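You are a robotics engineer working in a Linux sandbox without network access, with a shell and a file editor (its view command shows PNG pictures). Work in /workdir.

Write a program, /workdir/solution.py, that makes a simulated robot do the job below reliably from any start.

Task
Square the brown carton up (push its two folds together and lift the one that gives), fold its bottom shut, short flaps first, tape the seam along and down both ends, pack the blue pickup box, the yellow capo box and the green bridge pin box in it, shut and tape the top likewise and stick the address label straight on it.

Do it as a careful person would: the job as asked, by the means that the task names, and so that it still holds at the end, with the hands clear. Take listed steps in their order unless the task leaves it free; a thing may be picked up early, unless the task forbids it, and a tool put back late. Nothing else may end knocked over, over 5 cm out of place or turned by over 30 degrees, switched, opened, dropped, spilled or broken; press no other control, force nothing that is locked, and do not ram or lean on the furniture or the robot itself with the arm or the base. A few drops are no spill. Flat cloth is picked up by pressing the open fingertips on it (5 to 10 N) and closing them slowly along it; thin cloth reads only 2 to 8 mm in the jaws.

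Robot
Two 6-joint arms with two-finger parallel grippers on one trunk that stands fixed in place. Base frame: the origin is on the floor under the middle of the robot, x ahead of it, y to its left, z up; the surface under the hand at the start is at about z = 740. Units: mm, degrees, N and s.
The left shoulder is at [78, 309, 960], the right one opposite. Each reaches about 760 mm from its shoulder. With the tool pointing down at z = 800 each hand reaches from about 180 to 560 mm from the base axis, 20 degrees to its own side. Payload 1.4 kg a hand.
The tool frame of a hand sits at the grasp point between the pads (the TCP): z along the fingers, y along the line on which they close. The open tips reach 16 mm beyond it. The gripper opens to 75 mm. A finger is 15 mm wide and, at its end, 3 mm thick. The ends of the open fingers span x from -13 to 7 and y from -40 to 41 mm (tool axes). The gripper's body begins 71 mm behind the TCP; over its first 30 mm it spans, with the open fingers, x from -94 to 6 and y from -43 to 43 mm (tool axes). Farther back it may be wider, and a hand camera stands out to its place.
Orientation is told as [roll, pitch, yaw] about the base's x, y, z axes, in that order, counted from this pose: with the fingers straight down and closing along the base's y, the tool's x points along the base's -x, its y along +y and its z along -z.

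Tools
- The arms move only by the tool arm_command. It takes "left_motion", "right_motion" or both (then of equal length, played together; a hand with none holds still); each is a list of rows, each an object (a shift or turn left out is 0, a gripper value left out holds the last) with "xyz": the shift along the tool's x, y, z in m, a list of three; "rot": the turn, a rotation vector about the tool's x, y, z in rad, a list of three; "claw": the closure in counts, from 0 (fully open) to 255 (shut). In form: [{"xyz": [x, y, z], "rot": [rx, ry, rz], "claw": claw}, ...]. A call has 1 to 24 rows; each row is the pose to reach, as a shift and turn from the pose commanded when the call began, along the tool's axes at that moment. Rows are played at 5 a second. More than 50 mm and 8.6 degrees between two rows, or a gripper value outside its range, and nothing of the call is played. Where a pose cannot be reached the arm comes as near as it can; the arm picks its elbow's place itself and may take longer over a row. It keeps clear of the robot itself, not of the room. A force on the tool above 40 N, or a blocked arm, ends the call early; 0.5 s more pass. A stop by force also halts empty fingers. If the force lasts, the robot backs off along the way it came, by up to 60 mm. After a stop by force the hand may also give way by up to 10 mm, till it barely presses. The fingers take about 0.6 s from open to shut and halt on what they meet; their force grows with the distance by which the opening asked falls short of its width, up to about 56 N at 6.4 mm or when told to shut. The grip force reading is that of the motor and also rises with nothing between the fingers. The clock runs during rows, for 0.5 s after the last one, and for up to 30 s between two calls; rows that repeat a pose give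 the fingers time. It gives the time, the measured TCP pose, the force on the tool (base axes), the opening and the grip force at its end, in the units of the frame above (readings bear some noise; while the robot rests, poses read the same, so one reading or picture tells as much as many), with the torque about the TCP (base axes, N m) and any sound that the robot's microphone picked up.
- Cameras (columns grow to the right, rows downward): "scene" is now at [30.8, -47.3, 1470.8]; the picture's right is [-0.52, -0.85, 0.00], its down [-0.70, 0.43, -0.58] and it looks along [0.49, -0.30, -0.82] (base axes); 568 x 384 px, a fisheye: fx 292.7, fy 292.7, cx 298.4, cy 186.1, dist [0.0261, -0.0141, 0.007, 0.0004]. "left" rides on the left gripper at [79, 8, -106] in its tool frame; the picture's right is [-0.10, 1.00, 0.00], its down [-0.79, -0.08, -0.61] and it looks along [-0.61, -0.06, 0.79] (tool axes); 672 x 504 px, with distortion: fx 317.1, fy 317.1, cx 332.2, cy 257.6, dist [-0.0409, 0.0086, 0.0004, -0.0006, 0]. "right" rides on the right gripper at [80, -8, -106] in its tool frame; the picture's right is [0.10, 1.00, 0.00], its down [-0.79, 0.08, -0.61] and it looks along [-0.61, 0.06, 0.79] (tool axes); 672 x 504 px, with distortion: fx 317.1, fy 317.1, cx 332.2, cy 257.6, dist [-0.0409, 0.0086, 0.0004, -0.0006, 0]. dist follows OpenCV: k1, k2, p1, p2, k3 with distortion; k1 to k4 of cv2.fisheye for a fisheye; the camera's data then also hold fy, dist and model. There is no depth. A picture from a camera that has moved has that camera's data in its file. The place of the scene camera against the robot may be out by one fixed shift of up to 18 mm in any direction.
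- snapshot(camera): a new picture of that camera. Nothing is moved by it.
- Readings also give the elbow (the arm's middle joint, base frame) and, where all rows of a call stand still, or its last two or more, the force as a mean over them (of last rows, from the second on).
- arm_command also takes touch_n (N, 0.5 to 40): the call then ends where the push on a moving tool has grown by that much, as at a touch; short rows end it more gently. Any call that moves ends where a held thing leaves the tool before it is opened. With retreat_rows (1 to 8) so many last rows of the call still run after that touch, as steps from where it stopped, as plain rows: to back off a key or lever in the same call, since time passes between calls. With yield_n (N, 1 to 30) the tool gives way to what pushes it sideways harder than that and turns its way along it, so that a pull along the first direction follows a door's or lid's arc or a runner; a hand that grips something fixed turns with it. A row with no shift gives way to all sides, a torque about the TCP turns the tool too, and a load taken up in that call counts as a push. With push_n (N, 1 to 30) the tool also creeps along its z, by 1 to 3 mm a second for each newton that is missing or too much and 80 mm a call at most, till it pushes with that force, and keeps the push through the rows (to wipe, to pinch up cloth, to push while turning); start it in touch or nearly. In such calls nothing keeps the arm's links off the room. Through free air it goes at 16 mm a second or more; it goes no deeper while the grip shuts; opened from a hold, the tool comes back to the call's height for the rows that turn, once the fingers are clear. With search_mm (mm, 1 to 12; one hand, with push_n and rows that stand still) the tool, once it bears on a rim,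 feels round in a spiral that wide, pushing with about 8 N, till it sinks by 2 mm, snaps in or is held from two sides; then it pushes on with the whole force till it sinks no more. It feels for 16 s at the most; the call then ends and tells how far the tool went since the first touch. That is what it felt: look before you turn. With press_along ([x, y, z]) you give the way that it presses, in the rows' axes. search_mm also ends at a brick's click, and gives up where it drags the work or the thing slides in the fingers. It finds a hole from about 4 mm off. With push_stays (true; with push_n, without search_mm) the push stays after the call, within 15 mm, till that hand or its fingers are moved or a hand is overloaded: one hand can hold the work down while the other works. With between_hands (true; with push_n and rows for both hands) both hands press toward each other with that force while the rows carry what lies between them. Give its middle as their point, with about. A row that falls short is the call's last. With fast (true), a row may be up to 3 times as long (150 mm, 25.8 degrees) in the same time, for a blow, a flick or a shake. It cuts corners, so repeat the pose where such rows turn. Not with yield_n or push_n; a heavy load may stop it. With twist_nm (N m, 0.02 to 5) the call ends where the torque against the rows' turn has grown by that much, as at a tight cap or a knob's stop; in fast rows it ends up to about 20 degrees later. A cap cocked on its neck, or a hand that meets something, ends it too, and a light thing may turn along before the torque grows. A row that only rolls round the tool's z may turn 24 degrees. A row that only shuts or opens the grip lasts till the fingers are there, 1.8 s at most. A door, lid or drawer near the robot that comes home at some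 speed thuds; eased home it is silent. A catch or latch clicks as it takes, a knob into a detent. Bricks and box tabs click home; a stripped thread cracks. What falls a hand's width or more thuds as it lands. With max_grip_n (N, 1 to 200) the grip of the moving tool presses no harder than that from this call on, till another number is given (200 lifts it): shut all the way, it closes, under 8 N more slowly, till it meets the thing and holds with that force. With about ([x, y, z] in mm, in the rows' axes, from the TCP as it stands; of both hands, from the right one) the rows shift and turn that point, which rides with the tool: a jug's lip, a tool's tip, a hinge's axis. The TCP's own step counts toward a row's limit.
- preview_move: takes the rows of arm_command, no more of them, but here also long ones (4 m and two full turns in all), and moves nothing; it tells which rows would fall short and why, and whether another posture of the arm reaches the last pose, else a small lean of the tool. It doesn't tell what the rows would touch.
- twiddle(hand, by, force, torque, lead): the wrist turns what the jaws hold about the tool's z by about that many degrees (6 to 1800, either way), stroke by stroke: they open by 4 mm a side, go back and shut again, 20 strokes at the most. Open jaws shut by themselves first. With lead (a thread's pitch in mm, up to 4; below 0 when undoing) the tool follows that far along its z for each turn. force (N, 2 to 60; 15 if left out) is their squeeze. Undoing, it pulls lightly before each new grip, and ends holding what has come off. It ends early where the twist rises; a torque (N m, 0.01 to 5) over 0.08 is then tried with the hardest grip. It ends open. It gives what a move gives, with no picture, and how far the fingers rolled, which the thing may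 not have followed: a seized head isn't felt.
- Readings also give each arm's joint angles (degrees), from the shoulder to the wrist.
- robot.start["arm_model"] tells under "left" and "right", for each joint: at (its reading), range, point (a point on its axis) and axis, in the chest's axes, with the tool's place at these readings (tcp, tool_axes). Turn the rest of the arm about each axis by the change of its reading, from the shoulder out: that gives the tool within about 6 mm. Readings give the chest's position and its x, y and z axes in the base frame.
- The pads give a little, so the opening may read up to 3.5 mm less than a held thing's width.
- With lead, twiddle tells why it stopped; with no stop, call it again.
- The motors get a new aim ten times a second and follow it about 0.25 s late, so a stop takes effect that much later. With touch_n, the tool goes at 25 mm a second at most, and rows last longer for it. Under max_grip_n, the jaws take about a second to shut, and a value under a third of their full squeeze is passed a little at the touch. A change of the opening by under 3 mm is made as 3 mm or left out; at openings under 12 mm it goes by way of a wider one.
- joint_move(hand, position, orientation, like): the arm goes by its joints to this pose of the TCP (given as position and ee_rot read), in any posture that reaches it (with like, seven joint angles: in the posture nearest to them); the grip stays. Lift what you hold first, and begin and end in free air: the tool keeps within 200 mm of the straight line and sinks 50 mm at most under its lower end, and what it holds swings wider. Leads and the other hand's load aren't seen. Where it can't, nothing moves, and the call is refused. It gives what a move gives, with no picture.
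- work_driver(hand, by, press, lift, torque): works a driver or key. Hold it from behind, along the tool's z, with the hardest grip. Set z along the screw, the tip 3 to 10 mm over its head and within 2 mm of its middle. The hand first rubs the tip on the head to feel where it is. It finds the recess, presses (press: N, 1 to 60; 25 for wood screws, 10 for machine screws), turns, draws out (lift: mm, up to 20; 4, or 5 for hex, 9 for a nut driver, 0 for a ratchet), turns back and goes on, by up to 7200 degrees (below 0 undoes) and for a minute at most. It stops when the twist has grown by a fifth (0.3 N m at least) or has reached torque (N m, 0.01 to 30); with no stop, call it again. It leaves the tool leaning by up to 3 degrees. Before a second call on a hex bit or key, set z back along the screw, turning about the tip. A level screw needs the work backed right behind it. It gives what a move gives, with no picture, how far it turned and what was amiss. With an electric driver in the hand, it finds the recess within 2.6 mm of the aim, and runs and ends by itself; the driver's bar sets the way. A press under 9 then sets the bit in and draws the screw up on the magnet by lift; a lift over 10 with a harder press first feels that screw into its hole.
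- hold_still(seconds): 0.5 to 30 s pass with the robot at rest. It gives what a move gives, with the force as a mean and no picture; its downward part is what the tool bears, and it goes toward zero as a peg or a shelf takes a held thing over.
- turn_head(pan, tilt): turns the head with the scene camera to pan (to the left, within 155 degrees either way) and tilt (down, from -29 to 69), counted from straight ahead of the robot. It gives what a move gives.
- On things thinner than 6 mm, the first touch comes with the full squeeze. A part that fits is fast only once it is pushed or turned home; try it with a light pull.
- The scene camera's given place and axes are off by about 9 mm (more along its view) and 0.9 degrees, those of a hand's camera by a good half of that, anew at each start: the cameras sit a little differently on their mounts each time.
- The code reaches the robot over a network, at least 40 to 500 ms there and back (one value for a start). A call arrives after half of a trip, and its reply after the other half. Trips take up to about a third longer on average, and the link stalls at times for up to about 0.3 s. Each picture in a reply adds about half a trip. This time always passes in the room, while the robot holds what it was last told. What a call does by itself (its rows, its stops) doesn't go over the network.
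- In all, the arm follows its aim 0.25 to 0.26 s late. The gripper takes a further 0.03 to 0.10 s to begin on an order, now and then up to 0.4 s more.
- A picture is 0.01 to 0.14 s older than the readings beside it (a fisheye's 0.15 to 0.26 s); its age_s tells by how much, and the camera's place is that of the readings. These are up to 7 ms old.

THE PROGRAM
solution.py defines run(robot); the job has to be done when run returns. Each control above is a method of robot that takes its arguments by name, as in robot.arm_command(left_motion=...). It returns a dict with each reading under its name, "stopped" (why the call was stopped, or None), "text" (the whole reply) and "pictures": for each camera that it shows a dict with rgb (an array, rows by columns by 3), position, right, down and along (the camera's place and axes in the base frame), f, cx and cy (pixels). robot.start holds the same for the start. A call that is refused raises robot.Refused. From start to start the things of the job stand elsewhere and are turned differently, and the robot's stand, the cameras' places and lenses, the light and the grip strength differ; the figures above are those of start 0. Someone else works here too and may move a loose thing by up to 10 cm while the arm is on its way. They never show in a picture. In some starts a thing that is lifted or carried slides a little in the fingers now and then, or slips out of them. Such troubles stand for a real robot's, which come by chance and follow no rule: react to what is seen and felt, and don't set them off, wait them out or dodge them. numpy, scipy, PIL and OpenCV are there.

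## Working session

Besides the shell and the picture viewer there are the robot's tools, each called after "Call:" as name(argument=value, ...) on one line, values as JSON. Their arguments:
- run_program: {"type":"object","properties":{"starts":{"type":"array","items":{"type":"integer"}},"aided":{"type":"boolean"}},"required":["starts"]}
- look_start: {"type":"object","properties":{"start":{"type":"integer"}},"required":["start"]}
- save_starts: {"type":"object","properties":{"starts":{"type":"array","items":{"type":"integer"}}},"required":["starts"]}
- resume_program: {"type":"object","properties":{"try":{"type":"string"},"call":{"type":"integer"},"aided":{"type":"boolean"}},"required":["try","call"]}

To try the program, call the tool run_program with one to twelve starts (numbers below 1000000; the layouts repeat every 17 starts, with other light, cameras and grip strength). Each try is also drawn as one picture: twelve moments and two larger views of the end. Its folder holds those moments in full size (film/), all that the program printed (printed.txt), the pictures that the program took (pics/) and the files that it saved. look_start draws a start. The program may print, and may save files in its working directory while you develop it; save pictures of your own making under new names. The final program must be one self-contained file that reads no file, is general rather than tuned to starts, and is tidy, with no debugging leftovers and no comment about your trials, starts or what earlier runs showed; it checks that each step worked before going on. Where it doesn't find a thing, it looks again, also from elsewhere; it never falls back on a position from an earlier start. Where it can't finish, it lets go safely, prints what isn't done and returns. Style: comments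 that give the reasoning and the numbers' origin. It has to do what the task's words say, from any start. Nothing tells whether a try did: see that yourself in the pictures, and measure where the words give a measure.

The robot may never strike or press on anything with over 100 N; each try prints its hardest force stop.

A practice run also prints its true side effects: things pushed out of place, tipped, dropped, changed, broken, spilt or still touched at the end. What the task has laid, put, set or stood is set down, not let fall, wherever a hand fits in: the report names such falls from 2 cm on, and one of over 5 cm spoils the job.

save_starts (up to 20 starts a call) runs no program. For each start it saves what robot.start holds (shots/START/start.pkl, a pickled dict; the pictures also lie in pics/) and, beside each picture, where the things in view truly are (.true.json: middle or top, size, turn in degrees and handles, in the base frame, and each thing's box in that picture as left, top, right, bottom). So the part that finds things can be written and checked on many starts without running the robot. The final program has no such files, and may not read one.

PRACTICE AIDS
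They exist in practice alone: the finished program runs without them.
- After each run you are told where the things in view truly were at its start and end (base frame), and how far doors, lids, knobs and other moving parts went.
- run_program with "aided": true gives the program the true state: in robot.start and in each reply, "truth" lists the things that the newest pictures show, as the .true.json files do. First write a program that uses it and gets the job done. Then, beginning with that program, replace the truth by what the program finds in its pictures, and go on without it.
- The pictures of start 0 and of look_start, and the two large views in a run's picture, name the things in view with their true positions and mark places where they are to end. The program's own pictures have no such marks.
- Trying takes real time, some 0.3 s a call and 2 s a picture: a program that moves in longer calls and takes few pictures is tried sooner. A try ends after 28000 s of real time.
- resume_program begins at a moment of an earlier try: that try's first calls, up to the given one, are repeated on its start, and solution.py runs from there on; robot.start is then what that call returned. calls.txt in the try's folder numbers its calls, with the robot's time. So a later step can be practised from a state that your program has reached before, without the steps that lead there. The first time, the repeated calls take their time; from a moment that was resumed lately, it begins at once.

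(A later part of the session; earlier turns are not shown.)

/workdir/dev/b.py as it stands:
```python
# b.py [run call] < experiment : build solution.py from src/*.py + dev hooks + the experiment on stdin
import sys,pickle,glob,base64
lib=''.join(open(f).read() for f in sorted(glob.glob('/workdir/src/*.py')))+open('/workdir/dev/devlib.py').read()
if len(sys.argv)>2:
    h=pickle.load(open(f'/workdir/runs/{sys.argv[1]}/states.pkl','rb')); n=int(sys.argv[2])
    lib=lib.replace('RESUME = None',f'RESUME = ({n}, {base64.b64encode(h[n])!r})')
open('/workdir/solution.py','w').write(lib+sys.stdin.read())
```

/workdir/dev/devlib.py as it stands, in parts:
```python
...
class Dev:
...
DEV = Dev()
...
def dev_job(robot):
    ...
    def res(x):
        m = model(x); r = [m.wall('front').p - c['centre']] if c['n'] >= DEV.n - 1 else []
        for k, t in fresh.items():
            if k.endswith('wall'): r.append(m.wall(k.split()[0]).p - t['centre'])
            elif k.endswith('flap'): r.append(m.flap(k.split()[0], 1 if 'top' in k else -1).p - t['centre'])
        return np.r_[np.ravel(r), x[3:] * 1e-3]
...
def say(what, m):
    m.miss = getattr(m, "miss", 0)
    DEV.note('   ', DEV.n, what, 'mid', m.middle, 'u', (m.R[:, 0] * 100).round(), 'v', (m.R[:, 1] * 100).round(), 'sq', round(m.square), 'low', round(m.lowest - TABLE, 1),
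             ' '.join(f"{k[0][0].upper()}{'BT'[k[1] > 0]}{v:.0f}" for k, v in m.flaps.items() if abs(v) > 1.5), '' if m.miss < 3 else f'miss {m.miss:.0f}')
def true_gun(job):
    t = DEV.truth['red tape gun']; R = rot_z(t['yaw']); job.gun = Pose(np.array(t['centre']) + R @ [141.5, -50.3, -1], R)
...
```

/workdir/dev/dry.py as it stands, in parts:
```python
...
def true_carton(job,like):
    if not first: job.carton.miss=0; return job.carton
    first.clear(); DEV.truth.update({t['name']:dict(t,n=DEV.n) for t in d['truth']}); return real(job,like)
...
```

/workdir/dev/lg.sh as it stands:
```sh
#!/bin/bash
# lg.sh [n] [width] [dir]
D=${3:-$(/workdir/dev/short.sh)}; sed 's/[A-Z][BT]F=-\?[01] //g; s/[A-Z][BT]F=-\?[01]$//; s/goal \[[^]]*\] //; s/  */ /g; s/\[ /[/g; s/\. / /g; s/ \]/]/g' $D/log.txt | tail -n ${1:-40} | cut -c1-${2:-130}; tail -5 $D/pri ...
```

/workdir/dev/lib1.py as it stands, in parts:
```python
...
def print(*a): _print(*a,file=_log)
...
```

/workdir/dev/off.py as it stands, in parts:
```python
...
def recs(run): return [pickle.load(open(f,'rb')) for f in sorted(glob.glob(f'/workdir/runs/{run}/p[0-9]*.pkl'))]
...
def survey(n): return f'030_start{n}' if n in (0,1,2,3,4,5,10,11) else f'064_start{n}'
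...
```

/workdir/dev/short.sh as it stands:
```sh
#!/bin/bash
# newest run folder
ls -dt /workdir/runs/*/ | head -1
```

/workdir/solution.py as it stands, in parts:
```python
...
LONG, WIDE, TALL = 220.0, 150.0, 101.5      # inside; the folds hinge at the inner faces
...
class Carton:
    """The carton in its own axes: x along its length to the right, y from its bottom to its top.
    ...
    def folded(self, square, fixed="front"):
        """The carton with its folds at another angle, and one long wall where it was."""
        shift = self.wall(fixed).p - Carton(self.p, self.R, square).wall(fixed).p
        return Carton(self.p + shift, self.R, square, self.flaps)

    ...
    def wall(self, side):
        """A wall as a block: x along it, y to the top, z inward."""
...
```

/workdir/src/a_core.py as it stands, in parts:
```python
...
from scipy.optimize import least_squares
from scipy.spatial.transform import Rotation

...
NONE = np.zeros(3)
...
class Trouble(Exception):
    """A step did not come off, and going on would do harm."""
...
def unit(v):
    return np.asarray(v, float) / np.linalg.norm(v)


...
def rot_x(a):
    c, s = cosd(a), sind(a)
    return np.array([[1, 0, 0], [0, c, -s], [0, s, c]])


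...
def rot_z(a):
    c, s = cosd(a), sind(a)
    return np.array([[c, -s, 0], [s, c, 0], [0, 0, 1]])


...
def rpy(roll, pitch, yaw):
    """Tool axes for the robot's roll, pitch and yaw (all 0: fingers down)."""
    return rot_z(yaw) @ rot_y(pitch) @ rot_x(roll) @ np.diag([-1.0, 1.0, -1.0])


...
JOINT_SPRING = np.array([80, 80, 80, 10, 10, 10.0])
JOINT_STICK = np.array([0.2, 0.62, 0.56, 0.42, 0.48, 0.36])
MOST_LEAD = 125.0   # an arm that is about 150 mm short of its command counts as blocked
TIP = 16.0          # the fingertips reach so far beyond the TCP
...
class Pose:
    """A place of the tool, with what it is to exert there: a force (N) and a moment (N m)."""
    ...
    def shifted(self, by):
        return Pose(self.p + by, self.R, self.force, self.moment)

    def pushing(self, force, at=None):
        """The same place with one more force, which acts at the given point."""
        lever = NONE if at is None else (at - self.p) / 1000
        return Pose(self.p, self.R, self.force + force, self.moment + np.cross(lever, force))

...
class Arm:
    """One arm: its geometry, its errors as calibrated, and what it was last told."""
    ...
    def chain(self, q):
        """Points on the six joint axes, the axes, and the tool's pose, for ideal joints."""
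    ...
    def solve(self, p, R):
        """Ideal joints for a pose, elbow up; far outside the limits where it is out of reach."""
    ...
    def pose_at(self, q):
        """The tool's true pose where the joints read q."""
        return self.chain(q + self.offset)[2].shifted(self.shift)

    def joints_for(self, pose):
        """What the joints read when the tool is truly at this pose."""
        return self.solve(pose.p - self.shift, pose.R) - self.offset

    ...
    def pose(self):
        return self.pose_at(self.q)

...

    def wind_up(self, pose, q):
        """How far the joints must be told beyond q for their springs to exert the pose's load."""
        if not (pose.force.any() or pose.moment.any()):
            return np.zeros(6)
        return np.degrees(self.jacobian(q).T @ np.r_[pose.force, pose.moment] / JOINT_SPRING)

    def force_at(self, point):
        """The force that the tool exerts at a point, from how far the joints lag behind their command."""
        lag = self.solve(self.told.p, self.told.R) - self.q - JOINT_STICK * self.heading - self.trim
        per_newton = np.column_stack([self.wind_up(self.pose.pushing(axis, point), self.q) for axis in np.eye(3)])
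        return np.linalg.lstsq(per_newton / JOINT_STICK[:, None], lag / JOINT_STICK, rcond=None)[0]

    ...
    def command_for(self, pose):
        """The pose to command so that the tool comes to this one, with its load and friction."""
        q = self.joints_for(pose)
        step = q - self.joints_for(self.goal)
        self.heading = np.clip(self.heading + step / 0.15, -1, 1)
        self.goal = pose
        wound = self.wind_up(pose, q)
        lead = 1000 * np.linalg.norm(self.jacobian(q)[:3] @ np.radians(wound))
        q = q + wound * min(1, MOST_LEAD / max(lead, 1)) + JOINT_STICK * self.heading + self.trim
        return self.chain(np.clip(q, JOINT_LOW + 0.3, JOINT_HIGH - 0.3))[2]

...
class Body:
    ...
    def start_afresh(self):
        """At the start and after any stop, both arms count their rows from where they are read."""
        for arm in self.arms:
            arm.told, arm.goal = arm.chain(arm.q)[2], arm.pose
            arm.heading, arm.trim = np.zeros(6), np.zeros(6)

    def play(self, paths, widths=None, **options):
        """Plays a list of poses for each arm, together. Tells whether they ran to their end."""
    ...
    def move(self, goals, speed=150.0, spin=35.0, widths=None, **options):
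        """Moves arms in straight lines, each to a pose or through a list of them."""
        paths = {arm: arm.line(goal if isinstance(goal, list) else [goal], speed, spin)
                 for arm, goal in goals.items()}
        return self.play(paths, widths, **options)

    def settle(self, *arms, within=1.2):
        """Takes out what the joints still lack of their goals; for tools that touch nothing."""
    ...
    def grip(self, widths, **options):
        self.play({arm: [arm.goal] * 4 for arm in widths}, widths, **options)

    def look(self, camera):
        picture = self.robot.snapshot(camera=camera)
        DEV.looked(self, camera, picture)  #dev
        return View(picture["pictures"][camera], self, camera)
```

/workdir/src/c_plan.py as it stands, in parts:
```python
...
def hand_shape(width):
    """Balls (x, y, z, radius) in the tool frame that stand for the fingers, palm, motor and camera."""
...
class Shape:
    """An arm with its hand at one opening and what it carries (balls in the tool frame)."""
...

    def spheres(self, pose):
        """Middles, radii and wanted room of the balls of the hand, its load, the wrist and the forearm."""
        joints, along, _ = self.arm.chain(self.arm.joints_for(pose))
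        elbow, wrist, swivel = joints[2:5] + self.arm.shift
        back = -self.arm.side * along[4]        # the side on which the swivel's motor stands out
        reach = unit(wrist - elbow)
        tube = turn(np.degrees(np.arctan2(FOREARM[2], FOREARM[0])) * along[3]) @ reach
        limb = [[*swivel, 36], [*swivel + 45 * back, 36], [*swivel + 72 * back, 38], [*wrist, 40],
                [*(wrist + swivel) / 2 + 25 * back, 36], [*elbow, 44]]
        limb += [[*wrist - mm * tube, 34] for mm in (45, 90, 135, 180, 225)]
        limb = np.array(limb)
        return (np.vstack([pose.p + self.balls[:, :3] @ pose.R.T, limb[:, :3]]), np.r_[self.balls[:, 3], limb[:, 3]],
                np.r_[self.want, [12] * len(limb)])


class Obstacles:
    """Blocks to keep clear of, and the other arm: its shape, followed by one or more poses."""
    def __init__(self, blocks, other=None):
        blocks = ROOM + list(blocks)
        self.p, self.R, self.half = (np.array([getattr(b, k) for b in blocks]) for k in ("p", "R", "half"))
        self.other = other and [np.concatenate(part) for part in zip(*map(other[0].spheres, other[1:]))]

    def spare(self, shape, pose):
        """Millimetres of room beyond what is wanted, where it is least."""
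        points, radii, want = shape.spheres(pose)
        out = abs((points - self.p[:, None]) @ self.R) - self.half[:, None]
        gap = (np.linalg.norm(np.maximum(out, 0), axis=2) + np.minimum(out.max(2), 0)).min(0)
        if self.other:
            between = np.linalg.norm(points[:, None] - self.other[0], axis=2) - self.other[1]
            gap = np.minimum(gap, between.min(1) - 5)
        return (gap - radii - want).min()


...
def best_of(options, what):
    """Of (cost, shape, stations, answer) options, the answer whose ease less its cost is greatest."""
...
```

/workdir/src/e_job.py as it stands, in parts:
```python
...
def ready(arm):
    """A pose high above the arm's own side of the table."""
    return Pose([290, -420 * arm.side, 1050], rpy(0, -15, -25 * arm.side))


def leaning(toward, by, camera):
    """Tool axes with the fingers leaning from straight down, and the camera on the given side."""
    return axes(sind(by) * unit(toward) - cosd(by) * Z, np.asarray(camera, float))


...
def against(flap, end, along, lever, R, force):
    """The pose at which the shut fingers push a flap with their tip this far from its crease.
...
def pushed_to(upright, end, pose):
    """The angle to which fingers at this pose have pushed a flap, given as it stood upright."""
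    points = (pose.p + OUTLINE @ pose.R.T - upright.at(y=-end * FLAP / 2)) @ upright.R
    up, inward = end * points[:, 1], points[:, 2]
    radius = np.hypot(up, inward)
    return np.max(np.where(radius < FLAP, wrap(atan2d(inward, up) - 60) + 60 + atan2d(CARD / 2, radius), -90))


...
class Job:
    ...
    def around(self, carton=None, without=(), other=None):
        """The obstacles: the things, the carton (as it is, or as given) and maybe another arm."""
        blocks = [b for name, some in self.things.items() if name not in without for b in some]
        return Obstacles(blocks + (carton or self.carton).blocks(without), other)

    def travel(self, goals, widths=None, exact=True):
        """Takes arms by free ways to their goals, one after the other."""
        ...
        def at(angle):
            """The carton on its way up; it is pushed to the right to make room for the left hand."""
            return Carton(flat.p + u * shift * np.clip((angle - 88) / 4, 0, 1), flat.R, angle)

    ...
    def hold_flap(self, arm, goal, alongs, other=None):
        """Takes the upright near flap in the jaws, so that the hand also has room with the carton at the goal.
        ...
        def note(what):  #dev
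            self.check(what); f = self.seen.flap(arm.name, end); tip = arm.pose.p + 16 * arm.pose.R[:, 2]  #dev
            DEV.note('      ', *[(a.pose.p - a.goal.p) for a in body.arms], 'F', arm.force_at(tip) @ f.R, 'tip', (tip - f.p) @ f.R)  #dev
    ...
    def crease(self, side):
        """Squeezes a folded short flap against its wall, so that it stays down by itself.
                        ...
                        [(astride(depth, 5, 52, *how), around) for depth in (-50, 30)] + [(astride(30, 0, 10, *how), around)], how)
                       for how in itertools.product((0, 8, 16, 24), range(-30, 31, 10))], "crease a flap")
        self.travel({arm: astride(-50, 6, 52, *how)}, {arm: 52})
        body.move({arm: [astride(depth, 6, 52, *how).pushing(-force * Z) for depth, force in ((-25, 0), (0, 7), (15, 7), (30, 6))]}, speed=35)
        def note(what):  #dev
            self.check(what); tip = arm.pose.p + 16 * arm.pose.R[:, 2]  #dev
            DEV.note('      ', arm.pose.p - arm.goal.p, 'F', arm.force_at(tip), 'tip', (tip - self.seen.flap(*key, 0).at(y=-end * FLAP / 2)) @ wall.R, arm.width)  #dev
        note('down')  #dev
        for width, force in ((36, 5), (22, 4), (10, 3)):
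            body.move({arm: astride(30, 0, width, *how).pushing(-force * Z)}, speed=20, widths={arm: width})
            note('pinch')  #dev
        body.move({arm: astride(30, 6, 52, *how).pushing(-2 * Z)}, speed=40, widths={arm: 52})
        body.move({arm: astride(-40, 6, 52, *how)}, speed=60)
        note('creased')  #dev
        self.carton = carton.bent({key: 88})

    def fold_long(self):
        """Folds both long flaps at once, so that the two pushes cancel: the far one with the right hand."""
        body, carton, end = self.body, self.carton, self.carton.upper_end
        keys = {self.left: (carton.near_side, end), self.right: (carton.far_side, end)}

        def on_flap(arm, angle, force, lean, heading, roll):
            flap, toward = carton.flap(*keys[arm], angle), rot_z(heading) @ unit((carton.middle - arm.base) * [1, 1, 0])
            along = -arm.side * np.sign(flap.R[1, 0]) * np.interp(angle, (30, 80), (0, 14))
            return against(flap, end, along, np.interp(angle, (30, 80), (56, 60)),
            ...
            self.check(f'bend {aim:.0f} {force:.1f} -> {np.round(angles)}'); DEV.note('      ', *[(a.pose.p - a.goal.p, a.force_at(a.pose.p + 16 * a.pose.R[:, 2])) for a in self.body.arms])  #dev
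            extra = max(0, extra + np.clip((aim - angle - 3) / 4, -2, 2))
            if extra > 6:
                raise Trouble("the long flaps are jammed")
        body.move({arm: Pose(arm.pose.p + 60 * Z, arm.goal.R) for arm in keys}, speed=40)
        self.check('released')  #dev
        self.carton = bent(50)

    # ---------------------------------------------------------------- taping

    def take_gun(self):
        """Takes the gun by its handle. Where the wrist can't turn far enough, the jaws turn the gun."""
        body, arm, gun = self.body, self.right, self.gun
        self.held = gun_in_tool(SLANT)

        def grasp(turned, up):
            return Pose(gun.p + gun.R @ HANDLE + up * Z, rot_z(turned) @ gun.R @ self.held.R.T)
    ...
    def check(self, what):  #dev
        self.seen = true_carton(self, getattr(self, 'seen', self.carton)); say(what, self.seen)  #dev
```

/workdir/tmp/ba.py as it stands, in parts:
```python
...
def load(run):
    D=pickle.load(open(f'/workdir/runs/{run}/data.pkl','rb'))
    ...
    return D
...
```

View /workdir/tmp/a.png

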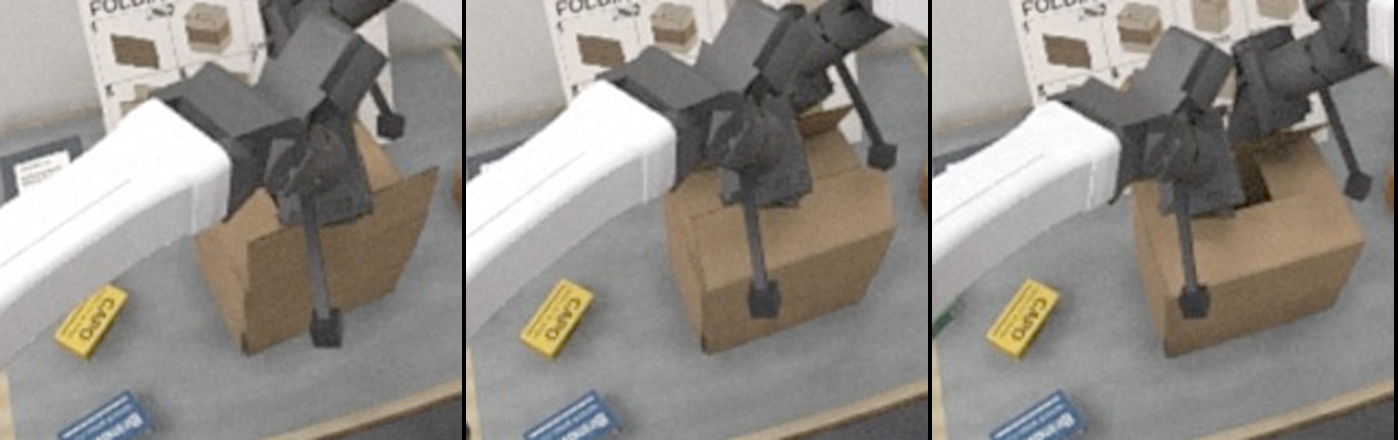

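```bash
cd /workdir
cat > tmp/t.py <<'E'
from off import *
np.set_printoptions(precision=2,suppress=True,linewidth=200)
rows=[]
for st in range(17):
    run=survey(st); h=pickle.load(open(f'/workdir/runs/{run}/states.pkl','rb'))
    for d in recs(run):
        if d['cam']=='scene': continue
        n=max(k for k in h if k<d['n']); i=0 if d['cam']=='left' else 1
        A=Arm(d['cam']); s=pickle.loads(h[n])['arms'][i]
        for k,x in s.items(): setattr(A,k,Pose(**x[1]) if isinstance(x,tuple) and isinstance(x[0],str) else x)
        r=d['reply']; q=A.solve(np.array(r[d['cam']+'_position']),rpy(*r[d['cam']+'_ee_rot']))
        qt=A.solve(A.told.p,A.told.R)
        pts,al,tool=A.chain(q)
        com=tool.p+tool.R@[-30,0,-110]
        g=np.array([np.cross((com-p)/1000,-Z)@a for p,a in zip(pts,al)])
        rows.append((st,i,qt-q,A.heading.copy(),g,q))
st=np.array([r[0] for r in rows]); arm=np.array([r[1] for r in rows]); lag=np.array([r[2] for r in rows]); H=np.array([r[3] for r in rows]); G=np.array([r[4] for r in rows])
print(len(rows))
for j in range(6):
    A=np.column_stack([H[:,j],G[:,j],np.ones(len(H)),H[:,j]*abs(G[:,j])]); x=np.linalg.lstsq(A,lag[:,j],rcond=None)[0]; res=lag[:,j]-A@x
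    print(j,x,'rms',res.std().round(2),'now',np.sqrt(((lag[:,j]-JOINT_STICK[j]*H[:,j])**2).mean()).round(2),'G',G[:,j].mean().round(2),G[:,j].std().round(2),'per start mean',np.std([res[(st==s)&(arm==a)].mean() for s in range(17) for a in (0,1)]).round(2),
      'stick per start',np.std([(lag[:,j]*H[:,j])[(st==s)&(arm==a)].mean() for s in range(17) for a in (0,1)]).round(2))
for j in (1,2):
  for s in (0,3,11):
    print(j,s,(lag[:,j])[(st==s)&(arm==1)],H[:,j][(st==s)&(arm==1)])
E
dev/py tmp/t.py
```

```text
306
0 [ 0.24  0.   -0.02  0.  ] rms 0.16 now 0.16 G 0.0 0.0 per start mean 0.05 stick per start 0.05
1 [-0.19 -0.23  0.02  2.56] rms 0.21 now 0.26 G 0.3 0.06 per start mean 0.1 stick per start 0.07
2 [-0.13  1.29 -0.45  2.24] rms 0.29 now 0.32 G 0.29 0.03 per start mean 0.14 stick per start 0.09
3 [ 0.2   5.5  -0.03  9.92] rms 0.25 now 0.28 G 0.04 0.03 per start mean 0.1 stick per start 0.08
4 [ 0.4  -2.67  0.01  3.36] rms 0.17 now 0.2 G -0.0 0.02 per start mean 0.07 stick per start 0.07
5 [  0.47   6.39  -0.03 -17.27] rms 0.23 now 0.23 G 0.0 0.01 per start mean 0.07 stick per start 0.08
1 0 [-0.44 -0.13  0.6  -0.57  0.79 -0.74 -0.71  0.76 -0.45] [-1. -1.  1. -1.  1. -1. -1.  1. -1.]
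1 3 [-0.12 -0.06  0.3  -0.47  0.34 -0.89 -0.41  0.58 -0.59] [-1. -1.  1. -1.  1. -1. -1.  1. -1.]
1 11 [-0.66 -0.33  0.61 -0.6   0.74 -0.65 -0.58  1.24 -0.45] [-1. -1.  1. -1.  1. -1. -1.  1. -1.]
2 0 [ 0.49  0.55 -0.42  0.11 -0.73  0.38  0.69  0.11  0.59] [ 1.  1. -1.  1. -1.  1.  1.  1.  1.]
2 3 [ 0.38  0.67 -0.13  0.46  0.1   0.55  0.39  0.75  0.72] [ 1.  1. -1.  1. -1.  1.  1.  1.  1.]
2 11 [ 0.61  0.64 -0.49  0.39 -0.39  0.35  0.42 -0.4   0.8 ] [ 1.  1. -1.  1. -1.  1.  1.  1.  1.]
```

```bash
cd /workdir; python - <<'E'
s=open('src/a_core.py').read()
s=s.replace("arm.heading, arm.trim = np.zeros(6), np.zeros(6)\n\n    def play","arm.heading = np.zeros(6)\n\n    def play")
open('src/a_core.py','w').write(s)
s=open('src/c_plan.py').read()
s=s.replace("gap = np.minimum(gap, between.min(1) - 5)","gap = np.minimum(gap, between.min(1) - 10)")
open('src/c_plan.py','w').write(s)
s=open('src/e_job.py').read()
a=s.index("    def fold_long(self"); b=s.index("    # ---------------------------------------------------------------- taping")
s=s[:a]+'''    def bend(self, arm, key, on_flap, brace):
        """Pushes a long flap shut in steps, harder where it lags, so the push never points far from its way.

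        on_flap(angle, force) is the hand's pose, and brace(pose) that of the other hand, which also
        tells how far the carton gives way. Friction drags the soft arm along the flap; after each
        step that is taken out again.
        """
        other, upright = self.other(arm), self.carton.flap(*key, 0)
        angle, aim, force, extra, anchor, shift, drag = -10, -10, 0.0, 0.0, other.pose.p, NONE, NONE
        while angle < 85:
            before, aim = (aim, force), min(max(angle, -10) + 12, 92)
            force = np.interp(aim, (0, 22, 45), (1, 6, 7)) + extra
            poses = [on_flap(*step).shifted(shift - drag) for step in np.linspace(before, (aim, force), 4)[1:]]
            self.body.play({arm: poses, other: [brace(pose) for pose in poses]})
            shift = upright.R[:, 2] * (upright.R[:, 2] @ (other.pose.p - anchor))
            angle = pushed_to(upright, key[1], arm.pose.shifted(-shift))
            drag = drag + 0.6 * (arm.pose.p - shift - on_flap(angle, 0).p)
            self.check(f'bend {aim:.0f} {force:.1f} -> {angle:.0f}'); DEV.note('      ', drag, *[(a.pose.p - a.goal.p, a.force_at(a.pose.p + 16 * a.pose.R[:, 2])) for a in self.body.arms])  #dev
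            extra = max(0, extra + np.clip((aim - angle - 3) / 4, -2, 2))
            if extra > 6:
                raise Trouble("a flap is jammed")

    def fold_long(self):
        """The right hand folds the far flap while the left one holds the near flap; then that is folded."""
        body, left, right, carton = self.body, self.left, self.right, self.carton
        end = carton.upper_end
        keys = {left: (carton.near_side, end), right: (carton.far_side, end)}

        def on_flap(arm, angle, force, lean, heading, roll):
            flap, toward = carton.flap(*keys[arm], angle), rot_z(heading) @ unit((carton.middle - arm.base) * [1, 1, 0])
            along = np.sign(flap.R[1, 0]) * (-14 if arm is right else np.interp(angle, (30, 80), (0, 14)))
            return against(flap, end, along, np.interp(angle, (30, 80), (58, 55)),
                           leaning(toward, lean, -toward) @ rot_z(roll), force)

        def bent(far, near):
            return carton.bent({keys[right]: max(far, 0), keys[left]: max(near, 0)})

        def plan(arm, cartons, other):
            near, shape = [self.around(c, other=other) for c in cartons], self.shape(arm, 0)
            off = [-7 * carton.flap(*keys[arm], a).R[:, 2] for a in angles]
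            how = best_of([(how[0] / 150 + abs(how[1]) / 100 + abs(on_flap(arm, 0, 0, *how)[1] - 0.55) / 0.8, shape,
                            [(on_flap(arm, a, 8 * (a > 0), *how)[0].shifted(d), around) for a, d, around in zip(angles, off, near)], how)
                           for how in itertools.product(range(10, 61, 10), range(-45, 46, 15), range(-105, 106, 15))], "fold a long flap")
            return lambda angle, force: on_flap(arm, angle, force, *how)[0]

        angles = (-18, 15, 50, 90)
        near = plan(left, [bent(90, a) for a in angles], None)
        far = plan(right, [bent(a, 0) for a in angles], (self.shape(left, 0), *(near(a, 0) for a in angles)))
        if Obstacles([], (self.shape(right), right.goal)).spare(self.shape(left), near(-18, 0)) < 60:
            self.travel({right: ready(right)}, exact=False)
        grasp = self.hold_flap(left, carton, (20, 35, 50, 65, 80), (self.shape(right, 0), *(far(a, 0) for a in angles)))(carton)
        hinge = carton.wall(carton.near_side).at(y=end * TALL / 2)
        self.travel({right: far(-18, 0)}, {right: 0})
        self.bend(right, keys[right], far, lambda pose: grasp.pushing(-pose.force * [1, 1, 0], np.r_[pose.p[:2], hinge[2]]))
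        holding = Pose(right.pose.p, right.goal.R).pushing(-14 * Z, right.pose.p + TIP * right.goal.R[:, 2])
        body.move({right: holding, left: grasp})
        self.carton = bent(90, 0)
        body.grip({left: 24})
        self.travel({left: near(-18, 0)}, {left: 24}, False)
        body.grip({left: 0})
        body.settle(left)
        self.bend(left, keys[left], near, lambda pose: holding.pushing(-0.6 * pose.force * [1, 1, 0]))
        body.move({arm: Pose(arm.pose.p + 60 * Z, arm.goal.R) for arm in keys}, speed=40)
        self.check('released')  #dev
        self.carton = bent(50, 50)

'''+s[b:]
s=s.replace('''        body.grip({left: 24})
        self.travel({left: near(-18, 0)}, {left: 24}, False)
        body.grip({left: 0})
        body.settle(left)
''','''        body.grip({left: 24})
        body.move({left: grip(carton, 1)}, speed=60)
        self.travel({left: near(-18, 0)}, {left: 0})
''').replace('''        grasp = self.hold_flap(left, carton, (20, 35, 50, 65, 80), (self.shape(right, 0), *(far(a, 0) for a in angles)))(carton)
        hinge = carton''','''        grip = self.hold_flap(left, carton, (20, 35, 50, 65, 80), (self.shape(right, 0), *(far(a, 0) for a in angles)))
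        grasp, hinge = grip(carton), carton''').replace("for width, force in ((36, 5), (22, 4), (10, 3)):","for width, force in ((36, 4), (14, 3)):")
open('src/e_job.py','w').write(s)
E
cat > tmp/e67.py <<'E'
def run(robot):
    job = dev_job(robot); DEV.quiet=True; b=job.body; L,R=b.arms
    job.carton = true_carton(job, Carton([338,-193,866],rot_z(-77)@rot_x(-90),88).bent({('right',-1):78,('left',-1):86})); true_gun(job)
    say('start',job.carton)
    job.fold_long()
    b.look('scene')
E
python dev/dry.py 066_start11 161 < tmp/e67.py
```

```text
choose fold a long flap 1.0 0.7 [40, 0, -30] 
choose fold a long flap 1.0 -0.12 [40, 45, 60] 
route right 0.0 11 [13 13] 
choose hold a flap 1.0 1.0 [45, 20, 18] 
route left 0.0 34 [13 13] 
route right 0.0 17 [ 13. -14.] [97, 90, 95, 110, 111, 107, 104, 103, 100, 93, 84, 72, 61, 53, 33, 7, -13]
route left 0.0 8 [12.  6.] 
dry ok 29.8 s
```

```bash
cd /workdir; python - <<'E'
s=open('src/e_job.py').read()
s=s.replace('''        near = plan(left, [bent(90, a) for a in angles], None)
        far = plan(right, [bent(a, 0) for a in angles], (self.shape(left, 0), *(near(a, 0) for a in angles)))
        if Obstacles([], (self.shape(right), right.goal)).spare(self.shape(left), near(-18, 0)) < 60:
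            self.travel({right: ready(right)}, exact=False)
''','''        far = plan(right, [bent(a, 0) for a in angles], None)
        near = plan(left, [bent(90, a) for a in angles], (self.shape(right, 0), far(90, 0)))
        self.travel({right: far(-18, 0)}, {right: 0})
''').replace('''        self.travel({right: far(-18, 0)}, {right: 0})
        self.bend(right''','''        self.bend(right''')
open('src/e_job.py','w').write(s)
E
python dev/dry.py 066_start11 161 < tmp/e67.py
```

```text
choose fold a long flap 1.0 0.81 [20, 0, -15] 
choose fold a long flap 0.81 0.24 [60, 15, -75] 
route right 0.0 8 [13. -0.] 
choose hold a flap 1.0 0.85 [30, 20, 18] 
route left 0.0 35 [13 13] 
route left 0.0 16 [10.  6.] 
dry ok 27.4 s
```

Call:
resume_program(try="066_start11", call=161, aided=true)

```text
start 11: the program crashed; ended at 293 s after 36 calls; force stops 0; side effects: order carton back bottom is still touched; order carton front bottom is still touched; picture: runs/067_start11/film.png
truly, at the start (base frame, mm): brown carton middle [386.0, -157.0, 742.0], turned -86.0 degrees; blue pickup box middle [261.0, 81.0, 758.0], turned 111.0 degrees; brown carton inside top [342.0, -160.0, 818.0], turned -86.0 degrees; yellow capo box middle [411.0, 72.0, 754.0], turned 136.0 degrees; green bridge pin box middle [453.0, 190.0, 753.0], turned 128.0 degrees; address label middle [584.0, 97.0, 815.0], turned -85.0 degrees; knurled brass nut middle [256.0, 400.0, 756.0], turned -90.0 degrees; chrome dome knob middle [310.0, 410.0, 749.0], turned -90.0 degrees; knurled brass nut middle [256.0, 350.0, 756.0], turned -90.0 degrees; new potentiometer middle [363.0, 417.0, 758.0], turned -90.0 degrees; chrome dome knob middle [310.0, 350.0, 749.0], turned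 -90.0 degrees; nut rail middle [256.0, 350.0, 747.0], turned -90.0 degrees; brown carton left bottom flap middle [299.0, -128.0, 748.0], turned to 0.0 degrees (shut 90.0, open 0.0); brown carton front bottom flap middle [298.0, -163.0, 742.0], turned to 0.0 degrees (shut 90.0, open 0.0); new potentiometer middle [363.0, 349.0, 758.0], turned -90.0 degrees; knurled brass nut middle [256.0, 300.0, 756.0], turned -90.0 degrees
truly, at the end (base frame, mm): brown carton middle [352.0, -214.0, 866.0], turned -77.0 degrees; blue pickup box middle [261.0, 81.0, 758.0], turned 111.0 degrees; yellow capo box middle [411.0, 72.0, 754.0], turned 136.0 degrees; address label middle [584.0, 97.0, 815.0], turned -85.0 degrees; brown carton front bottom flap middle [351.0, -215.0, 955.0], turned to -2.2 degrees (shut 90.0, open 0.0); brown carton back bottom flap middle [466.0, -195.0, 917.0], turned to 90.5 degrees (shut 90.0, open 0.0); brown carton right bottom flap middle [446.0, -272.0, 909.0], turned to 96.2 degrees (shut 90.0, open 0.0); brown carton left bottom flap middle [409.0, -129.0, 909.0], turned to 96.3 degrees (shut 90.0, open 0.0); brown carton back wall middle [503.0, -186.0, 866.0], turned to 92.6 degrees (shut 90.0, open 0.0); brown carton right wall middle [453.0, -309.0, 866.0], turned to 87.4 degrees (shut 90.0, open 0.0); brown carton left wall middle [403.0, -91.0, 866.0], turned to 87.4 degrees (shut 90.0, open 0.0); brown carton back top flap middle [502.0, -186.0, 778.0], turned to 1.6 degrees (shut 90.0, open 0.0); brown carton front top flap middle [353.0, -214.0, 778.0], turned to 1.9 degrees (shut 90.0, open 0.0); brown carton left top flap middle [403.0, -92.0, 781.0], turned to 1.1 degrees (shut 90.0, open 0.0); carton leaflet middle [679.0, -207.0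, 873.0], turned -87.0 degrees; red tape gun middle [420.0, -524.0, 769.0], turned 2.0 degrees
truly, parts that move: brown carton left bottom flap turns from 90 (shut) to 0 (open) degrees: 0 at the start, 0 to 172 on the way, 96.3 at the end; brown carton front bottom flap turns from 90 (shut) to 0 (open) degrees: 0 at the start, -2.2 to 2.2 on the way, -2.2 at the end; brown carton right bottom flap turns from 90 (shut) to 0 (open) degrees: 77.5 at the start, 77.3 to 172 on the way, 96.2 at the end; brown carton left wall turns from 90 (shut) to 0 (open) degrees: 88 at the start, 87.4 to 88 on the way, 87.4 at the end; brown carton back bottom flap turns from 90 (shut) to 0 (open) degrees: -5.9 at the start, -5.9 to 90.5 on the way, 90.5 at the end; brown carton right wall turns from 90 (shut) to 0 (open) degrees: 88 at the start, 87.4 to 88 on the way, 87.4 at the end; brown carton back wall turns from 90 (shut) to 0 (open) degrees: 92 at the start, 92 to 92.6 on the way, 92.6 at the end; brown carton left top flap turns from 90 (shut) to 0 (open) degrees: 1.2 at the start, 1.1 to 1.2 on the way, 1.1 at the end
Traceback (most recent call last):
  File "solution.py", line 1372, in run
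    job.fold_long()
    ~~~~~~~~~~~~~^^
  File "solution.py", line 1207, in fold_long
    self.travel({left: near(-18, 0)}, {left: 0})
    ~~~~~~~~~~~^^^^^^^^^^^^^^^^^^^^^^^^^^^^^^^^^
  File "solution.py", line 894, in travel
    raise Trouble(f"the {arm.name} arm met something on its way")
<run_path>.Trouble: the left arm met something on its way
```

```bash
cd /workdir; dev/lg.sh 70 170 | grep -v route | sed 's/array//g; s/ v \[[^]]*\]//; s/RB9. //; s/LB9. //'
```

```text
 162 start mid [424.8 -199.9 866.2] u [22 -97 -0.] sq 87 low 0.6 BB-6 
choose fold a long flap 1.0 0.81 [20, 0, -15] 
choose fold a long flap 0.81 0.24 [60, 15, -75] 
choose hold a flap 1.0 0.85 [30, 20, 18] 
 179 bend 2 1.5 -> 3 mid [428.1 -199.3 868] u [22 -97 0.] sq 88 low 0.8 BB2 
 [0.8 0.2 -1.6] (([0.1, 1.2, 2.2]), ([1.8, -0.4, -0.2])) (([1.5, 0.3, -2.3]), ([-1.9, -0.4, 0.4]))
 181 bend 15 4.5 -> 20 mid [427.6 -199.9 869.6] u [22 -97 -0.] sq 88 low 0.9 BB15 
 [1.7 0.9 -3.6] (([0.6, 1.9, 2]), ([5.1, -0.5, -0.8])) (([-3.6, 0.1, -6]), ([-3.9, -1 , 0]))
 183 bend 32 6.4 -> 29 mid [425.1 -201 870.6] u [22 -98 0.] sq 88 low 0.8 FB2 BB21 
 [2 1.2 -4.3] (([-1.3, 1 , 1.8]), ([6.9, -0.1, -0.9])) (([3 , 1.6, -3.5]), ([-6.4, -1.6, -1.8]))
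 185 bend 41 6.9 -> 32 mid [423.5 -201.9 870] u [22 -98 -0.] sq 88 low 0.8 FB2 BB24 
 [2.5 1.6 -5.8] (([-2.2, 0.4, 1.7]), ([6.8, -0.2, -0.9])) (([10 , 3.5, -1.6]), ([-6.9, -1.7, -2.8]))
 187 bend 44 8.6 -> 38 mid [422.6 -202.1 869.5] u [22 -98 0.] sq 88 low 0.9 FB2 FT3 BB32 
 [3.5 1.5 -7.3] (([-2.1, 0.6, 1.9]), ([8.2, -0.4, -1.3])) (([8.9, 2.6, -4.9]), ([-8.3, -1.9, -2.8]))
 189 bend 50 9.2 -> 59 mid [427.4 -200.2 866.4] u [23 -97 -0.] sq 87 low 0.9 FB-2 FT2 BB63 
 [-0 0.9 -5] (([-0.3, 1.2, 1.5]), ([7.3, 0.1, -0.8])) (([-6.2, -0.4, -10.4]), ([-6.2, -1.5, -3.4]))
 191 bend 71 7.2 -> 79 mid [427.5 -200.2 866.2] u [23 -97 -0.] sq 87 low 0.5 FB-2 FT2 BB81 
 [-7.6 -0.7 -3.9] (([1 , 1.6, 2.4]), ([2.6, 0.2, -0.2])) (([-13.9, -2.1, -12.1]), ([-1.4, -0.4, -3.6]))
 193 bend 91 7.0 -> 90 mid [428 -200.1 866.1] u [23 -97 0.] sq 87 low 0.6 FB-2 FT2 BB90 BT2 
 [-12.2 -2.6 -4] (([-1.2, 0.2, 2]), ([-0.5, 0.7, 0.6])) (([-17.5, -4.3, -2.6]), ([2.4, 0.5, -8]))
196 TEXT ['left hand out of reach, approached as far as the arm can: row 1 (row 1: the arm would meet the other arm; short by 13.0 mm and 1.0 degrees)']
197 TEXT ['left hand out of reach, approached as far as the arm can: row 1 (row 1: the arm would meet the other arm; short by 35.0 mm and 2.0 degrees)']
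    self.travel({left: near(-18, 0)}, {left: 0})
    ~~~~~~~~~~~^^^^^^^^^^^^^^^^^^^^^^^^^^^^^^^^^
  File "solution.py", line 894, in travel
    raise Trouble(f"the {arm.name} arm met something on its way")
<run_path>.Trouble: the left arm met something on its way
```

```bash
cd /workdir; cat > tmp/guard.py <<'E'
from off import *
import re
def gap(A,B,pa,pb):
    a,ra,_=Shape(A,A.width).spheres(pa); b,rb,_=Shape(B,B.width).spheres(pb)
    d=np.linalg.norm(a[:,None]-b,axis=2)-ra[:,None]-rb; i,j=np.unravel_index(d.argmin(),d.shape); n=len(hand_shape(0))
    nm=lambda k,arm:(hand_shape(arm.width)[k].round().tolist() if k<n else k-n)
    return round(d.min()),nm(i,A),nm(j,B)
for run in sys.argv[1:]:
    h=pickle.load(open(f'/workdir/runs/{run}/states.pkl','rb')); log=open(f'/workdir/runs/{run}/log.txt').read()
    ev={int(m[0]):m[1] for m in re.findall(r"(\d+) TEXT.*meet the other arm; (short by [\d.]+)",log)}
    for n in sorted(h):
        arms=[Arm('left'),Arm('right')]
        for A,s in zip(arms,pickle.loads(h[n])['arms']):
            for k,x in s.items(): setattr(A,k,Pose(**x[1]) if isinstance(x,tuple) and isinstance(x[0],str) else x)
            A.offset=np.zeros(6); A.shift=np.zeros(3)
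        L,R=arms; g1=gap(L,R,L.pose,R.pose); g2=gap(L,R,L.told,R.told)
        if n in ev or min(g1[0],g2[0])<25: print(run,n,'actual',g1,'told',g2,ev.get(n,''))
E
dev/py tmp/guard.py 067_start11 066_start11 053_start11 058_start11 050_start11 | cut -c1-170 | tail -50
```

```text
067_start11 182 actual (49, [-48.0, 21.0, -27.0, 0.0], [84.0, 0.0, -116.0, 20.0]) told (8, [-48.0, 21.0, -27.0, 0.0], [-6.0, 33.0, -82.0, 14.0]) 
067_start11 184 actual (47, [-48.0, 21.0, -27.0, 0.0], [84.0, 0.0, -116.0, 20.0]) told (1, [-48.0, 21.0, -27.0, 0.0], [-6.0, 33.0, -82.0, 14.0]) 
067_start11 186 actual (47, [-48.0, 1.0, -27.0, 0.0], [84.0, 0.0, -116.0, 20.0]) told (-1, [-48.0, 1.0, -27.0, 0.0], [-6.0, 33.0, -82.0, 14.0]) 
067_start11 188 actual (38, [-64.0, 28.0, -45.0, 0.0], [-6.0, 33.0, -82.0, 14.0]) told (-4, [-48.0, -1.0, -27.0, 0.0], [-6.0, 33.0, -82.0, 14.0]) 
067_start11 190 actual (30, [-48.0, 21.0, -27.0, 0.0], [-6.0, 33.0, -82.0, 14.0]) told (8, [-32.0, 14.0, -10.0, 0.0], [-6.0, 33.0, -82.0, 14.0]) 
067_start11 194 actual (24, [-82.0, 33.0, -82.0, 14.0], np.int64(0)) told (12, [-12.0, 14.0, -10.0, 0.0], [-6.0, 33.0, -82.0, 14.0]) 
067_start11 195 actual (18, [-20.0, 32.0, -27.0, 0.0], [-6.0, 33.0, -82.0, 14.0]) told (3, [-12.0, 25.0, -10.0, 0.0], [-6.0, 33.0, -82.0, 14.0]) 
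067_start11 196 actual (19, [-32.0, 25.0, -10.0, 0.0], [-6.0, 33.0, -82.0, 14.0]) told (16, [-32.0, 25.0, -10.0, 0.0], np.int64(0)) short by 13.0
067_start11 197 actual (24, [-82.0, 33.0, -82.0, 14.0], np.int64(0)) told (38, [7.0, -9.0, 4.0, 0.0], [84.0, 0.0, -116.0, 20.0]) short by 35.0
066_start11 171 actual (40, np.int64(2), np.int64(5)) told (42, np.int64(2), np.int64(5)) short by 4.0
066_start11 176 actual (38, [-64.0, -26.0, -45.0, 0.0], [-6.0, 33.0, -82.0, 14.0]) told (18, [-19.0, -8.0, 4.0, 0.0], [7.0, 8.0, 4.0, 0.0]) 
066_start11 178 actual (24, [-64.0, -26.0, -45.0, 0.0], [-6.0, 33.0, -82.0, 14.0]) told (39, [-19.0, -8.0, 4.0, 0.0], [7.0, 3.0, 16.0, 0.0]) 
053_start11 114 actual (44, np.int64(2), np.int64(9)) told (-42, np.int64(2), np.int64(5)) short by 23.0
053_start11 115 actual (44, np.int64(2), np.int64(9)) told (-35, np.int64(2), np.int64(5)) short by 33.0
053_start11 116 actual (44, np.int64(2), np.int64(9)) told (119, np.int64(3), np.int64(5)) short by 43.0
053_start11 117 actual (44, np.int64(2), np.int64(9)) told (301, np.int64(9), np.int64(5)) short by 42.0
053_start11 118 actual (44, np.int64(2), np.int64(9)) told (367, np.int64(10), np.int64(5)) short by 5.0
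053_start11 119 actual (44, np.int64(2), np.int64(9)) told (421, np.int64(10), np.int64(5)) short by 7.0
053_start11 125 actual (22, [-64.0, -26.0, -45.0, 0.0], [-82.0, 33.0, -82.0, 14.0]) told (397, np.int64(10), np.int64(5)) 
053_start11 127 actual (22, [-64.0, -26.0, -45.0, 0.0], [-82.0, 33.0, -82.0, 14.0]) told (399, np.int64(10), np.int64(5)) 
053_start11 129 actual (24, [-64.0, -26.0, -45.0, 0.0], [-82.0, 33.0, -82.0, 14.0]) told (401, np.int64(10), np.int64(5)) 
053_start11 131 actual (24, [-64.0, -26.0, -45.0, 0.0], [-82.0, 33.0, -82.0, 14.0]) told (401, np.int64(10), np.int64(5)) 
053_start11 135 actual (24, [-64.0, -26.0, -45.0, 0.0], [-82.0, 33.0, -82.0, 14.0]) told (402, np.int64(10), np.int64(5)) 
053_start11 137 actual (24, [-64.0, -26.0, -45.0, 0.0], [-82.0, 33.0, -82.0, 14.0]) told (402, np.int64(10), np.int64(5)) 
053_start11 139 actual (24, [-64.0, -26.0, -45.0, 0.0], [-82.0, 33.0, -82.0, 14.0]) told (403, np.int64(10), np.int64(5)) 
053_start11 141 actual (24, [-64.0, -26.0, -45.0, 0.0], [-82.0, 33.0, -82.0, 14.0]) told (403, np.int64(10), np.int64(5)) 
053_start11 145 actual (24, [-48.0, -20.0, -27.0, 0.0], [-82.0, 33.0, -82.0, 14.0]) told (403, np.int64(10), np.int64(5)) 
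058_start11 141 actual (27, [-64.0, -26.0, -45.0, 0.0], [-82.0, 33.0, -82.0, 14.0]) told (16, [-32.0, -13.0, -10.0, 0.0], [-82.0, 33.0, -82.0, 14.0]) 
058_start11 143 actual (13, [-64.0, -26.0, -45.0, 0.0], [-82.0, 33.0, -82.0, 14.0]) told (5, [-12.0, -13.0, -10.0, 0.0], [-80.0, 33.0, -62.0, 0.0]) 
058_start11 145 actual (15, [-64.0, -26.0, -45.0, 0.0], [-80.0, 33.0, -62.0, 0.0]) told (5, [7.0, -26.0, -45.0, 0.0], [-82.0, 33.0, -82.0, 14.0]) 
058_start11 147 actual (9, [-48.0, -20.0, -27.0, 0.0], [-64.0, 26.0, -45.0, 0.0]) told (15, [-6.0, -33.0, -82.0, 14.0], [-82.0, 33.0, -82.0, 14.0]) 
058_start11 149 actual (10, [-44.0, -33.0, -82.0, 14.0], [-82.0, 33.0, -82.0, 14.0]) told (23, [-6.0, -33.0, -82.0, 14.0], [-82.0, 33.0, -82.0, 14.0]) 
058_start11 151 actual (14, [-44.0, -33.0, -82.0, 14.0], [-80.0, 33.0, -62.0, 0.0]) told (38, [-6.0, -33.0, -82.0, 14.0], [-64.0, 26.0, -45.0, 0.0]) 
058_start11 153 actual (17, [-48.0, -20.0, -27.0, 0.0], [-48.0, 20.0, -27.0, 0.0]) told (14, [-48.0, -20.0, -27.0, 0.0], [-48.0, 20.0, -27.0, 0.0]) 
050_start11 101 actual (16, [-82.0, -33.0, -82.0, 14.0], [-82.0, -33.0, -82.0, 14.0]) told (41, [-82.0, -33.0, -82.0, 14.0], [-82.0, -33.0, -82.0, 14.0]) 
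050_start11 119 actual (20, [-82.0, 33.0, -82.0, 14.0], [-64.0, 0.0, -45.0, 0.0]) told (14, [-82.0, 33.0, -82.0, 14.0], [-64.0, 26.0, -45.0, 0.0]) 
050_start11 121 actual (10, [-82.0, 33.0, -82.0, 14.0], [-64.0, 26.0, -45.0, 0.0]) told (18, [-44.0, 33.0, -82.0, 14.0], [-64.0, 26.0, -45.0, 0.0]) 
050_start11 123 actual (15, [-64.0, 26.0, -45.0, 0.0], [-48.0, 20.0, -27.0, 0.0]) told (23, np.int64(2), [-82.0, 33.0, -82.0, 14.0]) 
050_start11 125 actual (13, [-82.0, 33.0, -82.0, 14.0], [-82.0, 33.0, -82.0, 14.0]) told (37, np.int64(2), [-82.0, 33.0, -82.0, 14.0]) 
050_start11 127 actual (10, [-82.0, 33.0, -82.0, 14.0], [-82.0, 33.0, -82.0, 14.0]) told (36, np.int64(2), [-82.0, 33.0, -82.0, 14.0]) 
050_start11 129 actual (8, [-82.0, 33.0, -82.0, 14.0], [-80.0, 33.0, -62.0, 0.0]) told (15, [-82.0, 33.0, -82.0, 14.0], [-64.0, 26.0, -45.0, 0.0]) 
050_start11 130 actual (10, [-82.0, 33.0, -82.0, 14.0], [-64.0, 26.0, -45.0, 0.0]) told (12, [-82.0, 33.0, -82.0, 14.0], [-64.0, 26.0, -45.0, 0.0]) 
```

```bash
cd /workdir
python - <<'E'
s=open('src/a_core.py').read()
s=s.replace('''    def wind_up(self, pose, q):
        """How far the joints must be told beyond q for their springs to exert the pose's load."""
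        if not (pose.force.any() or pose.moment.any()):
            return np.zeros(6)
        return np.degrees(self.jacobian(q).T @ np.r_[pose.force, pose.moment] / JOINT_SPRING)
''','''    def wind_up(self, pose, q):
        """How far the joints must be told beyond q for their springs to exert the pose's load."""
        if not (pose.force.any() or pose.moment.any()):
            return np.zeros(6)
        jacobian = self.jacobian(q)
        wound = jacobian.T @ np.r_[pose.force, pose.moment] / JOINT_SPRING
        return np.degrees(wound) * min(1, MOST_LEAD / (1000 * np.linalg.norm(jacobian[:3] @ wound)))
''').replace('''        wound = self.wind_up(pose, q)
        lead = 1000 * np.linalg.norm(self.jacobian(q)[:3] @ np.radians(wound))
        q = q + wound * min(1, MOST_LEAD / max(lead, 1)) + JOINT_STICK * self.heading + self.trim
''','''        q = q + self.wind_up(pose, q) + JOINT_STICK * self.heading + self.trim
''')
open('src/a_core.py','w').write(s)
s=open('src/c_plan.py').read()
s=s.replace('''    def spheres(self, pose):
        """Middles, radii and wanted room of the balls of the hand, its load, the wrist and the forearm."""
        joints, along, _ = self.arm.chain(self.arm.joints_for(pose))
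''','''    def spheres(self, pose, as_told=False):
        """Middles, radii and wanted room of the balls of the hand, its load, the wrist and the forearm."""
        q = self.arm.joints_for(pose)
        if as_told:
            q = q + self.arm.wind_up(pose, q)
            pose = self.arm.pose_at(q)
        joints, along, _ = self.arm.chain(q + self.arm.offset)
''').replace('''        self.other = other and [np.concatenate(part) for part in zip(*map(other[0].spheres, other[1:]))]
''','''        self.other = other and {told: [np.concatenate(part) for part in zip(*(other[0].spheres(pose, told) for pose in other[1:]))]
                                for told in (False, True)}
''').replace('''            between = np.linalg.norm(points[:, None] - self.other[0], axis=2) - self.other[1]
            gap = np.minimum(gap, between.min(1) - 10)
        return (gap - radii - want).min()
''','''            middles, sizes, _ = self.other[False]
            gap = np.minimum(gap, (cdist(points, middles) - sizes).min(1) - 6)
            # The robot itself keeps the commanded wrists and forearms (the big balls) about 4 cm from the other arm.
            middles, sizes, _ = self.other[True]
            between = cdist(shape.spheres(pose, True)[0], middles) - sizes - 40 + want[:, None]
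            gap = np.minimum(gap, np.where(np.maximum(radii[:, None], sizes) > 34, between, np.inf).min(1))
        return (gap - radii - want).min()
''').replace("limb += [[*wrist - mm * tube, 34]","limb += [[*wrist - mm * tube, 35]")
open('src/c_plan.py','w').write(s)
s=open('src/a_core.py').read()
s=s.replace("from scipy.spatial.transform","from scipy.spatial.distance import cdist\nfrom scipy.spatial.transform")
open('src/a_core.py','w').write(s)
s=open('src/e_job.py').read()
s=s.replace("force = np.interp(aim, (0, 22, 45), (1, 6, 7)) + extra","force = np.interp(aim, (0, 35), (1.5, 8.3)) + extra")
a=s.index("        def on_flap(arm, angle, force, lean, heading, roll):"); b=s.index("        grip = self.hold_flap(left")
s=s[:a]+'''        def on_flap(arm, angle, force, lean, heading, roll, along):
            flap, toward = carton.flap(*keys[arm], angle), rot_z(heading) @ unit((carton.middle - arm.base) * [1, 1, 0])
            return against(flap, end, np.sign(flap.R[1, 0]) * along, np.interp(angle, (30, 80), (58, 55)),
                           leaning(toward, lean, -toward) @ rot_z(roll), force)

        def bent(far, near):
            return carton.bent({keys[right]: max(far, 0), keys[left]: max(near, 0)})

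        def plan(arm, cartons, others, forces, alongs):
            near, shape = [self.around(c, other=other) for c, other in zip(cartons, others)], self.shape(arm, 0)
            off = [-7 * carton.flap(*keys[arm], a).R[:, 2] for a in angles]
            ways = [(*how, along) for how in itertools.product(range(10, 61, 10), range(-45, 46, 15), range(-105, 106, 15))
                    if abs(on_flap(arm, 0, 0, *how, 0)[1] - 0.6) < 0.3 for along in alongs]
            how = best_of([(how[0] / 150 + abs(how[1]) / 150 + abs(how[3]) / 100 + abs(on_flap(arm, 0, 0, *how)[1] - 0.55), shape,
                            [(on_flap(arm, a, f, *how)[0].shifted(d), around) for a, f, d, around in zip(angles, forces, off, near)], how)
                           for how in ways], "fold a long flap")
            return lambda angle, force: on_flap(arm, angle, force, *how)[0]

        angles, forces = (-18, 25, 55, 90), (0, 8, 8, 8)
        near = plan(left, [bent(90, a) for a in angles], [None] * 4, forces, (10,))
        far = plan(right, [bent(a, 0) for a in angles], [None] * 3 + [(self.shape(left, 0), *map(near, angles, forces))],
                   (0, 8, 8, 13), (-14, -30, -45))
        near = plan(left, [bent(90, a) for a in angles], [(self.shape(right, 0), far(90, 13))] * 4, forces, (-10, 5, 20))
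        self.travel({right: far(-18, 0)}, {right: 0})
'''+s[b:]
s=s.replace("(self.shape(right, 0), *(far(a, 0) for a in angles)))","(self.shape(right, 0), *map(far, angles, (0, 8, 8, 13))))").replace("pushing(-14 * Z, right.pose.p","pushing(-13 * Z, right.pose.p")
open('src/e_job.py','w').write(s)
E
time python dev/dry.py 066_start11 161 < tmp/e67.py
```

```text
choose fold a long flap 1.0 0.61 [40, 0, -30, 10] 
choose fold a long flap 1.0 0.23 [30, 30, 30, -30] 
choose fold a long flap 1.0 0.58 [50, 0, -30, 5] 
route right 0.0 10 [13.  2.] 
choose hold a flap 1.0 1.0 [45, 20, 18] 
route left 0.0 34 [13 13] 
route left 0.0 8 [12.  7.] 
dry ok 25.8 s
real	0m2.691s
user	0m2.785s
sys	0m0.064s
```

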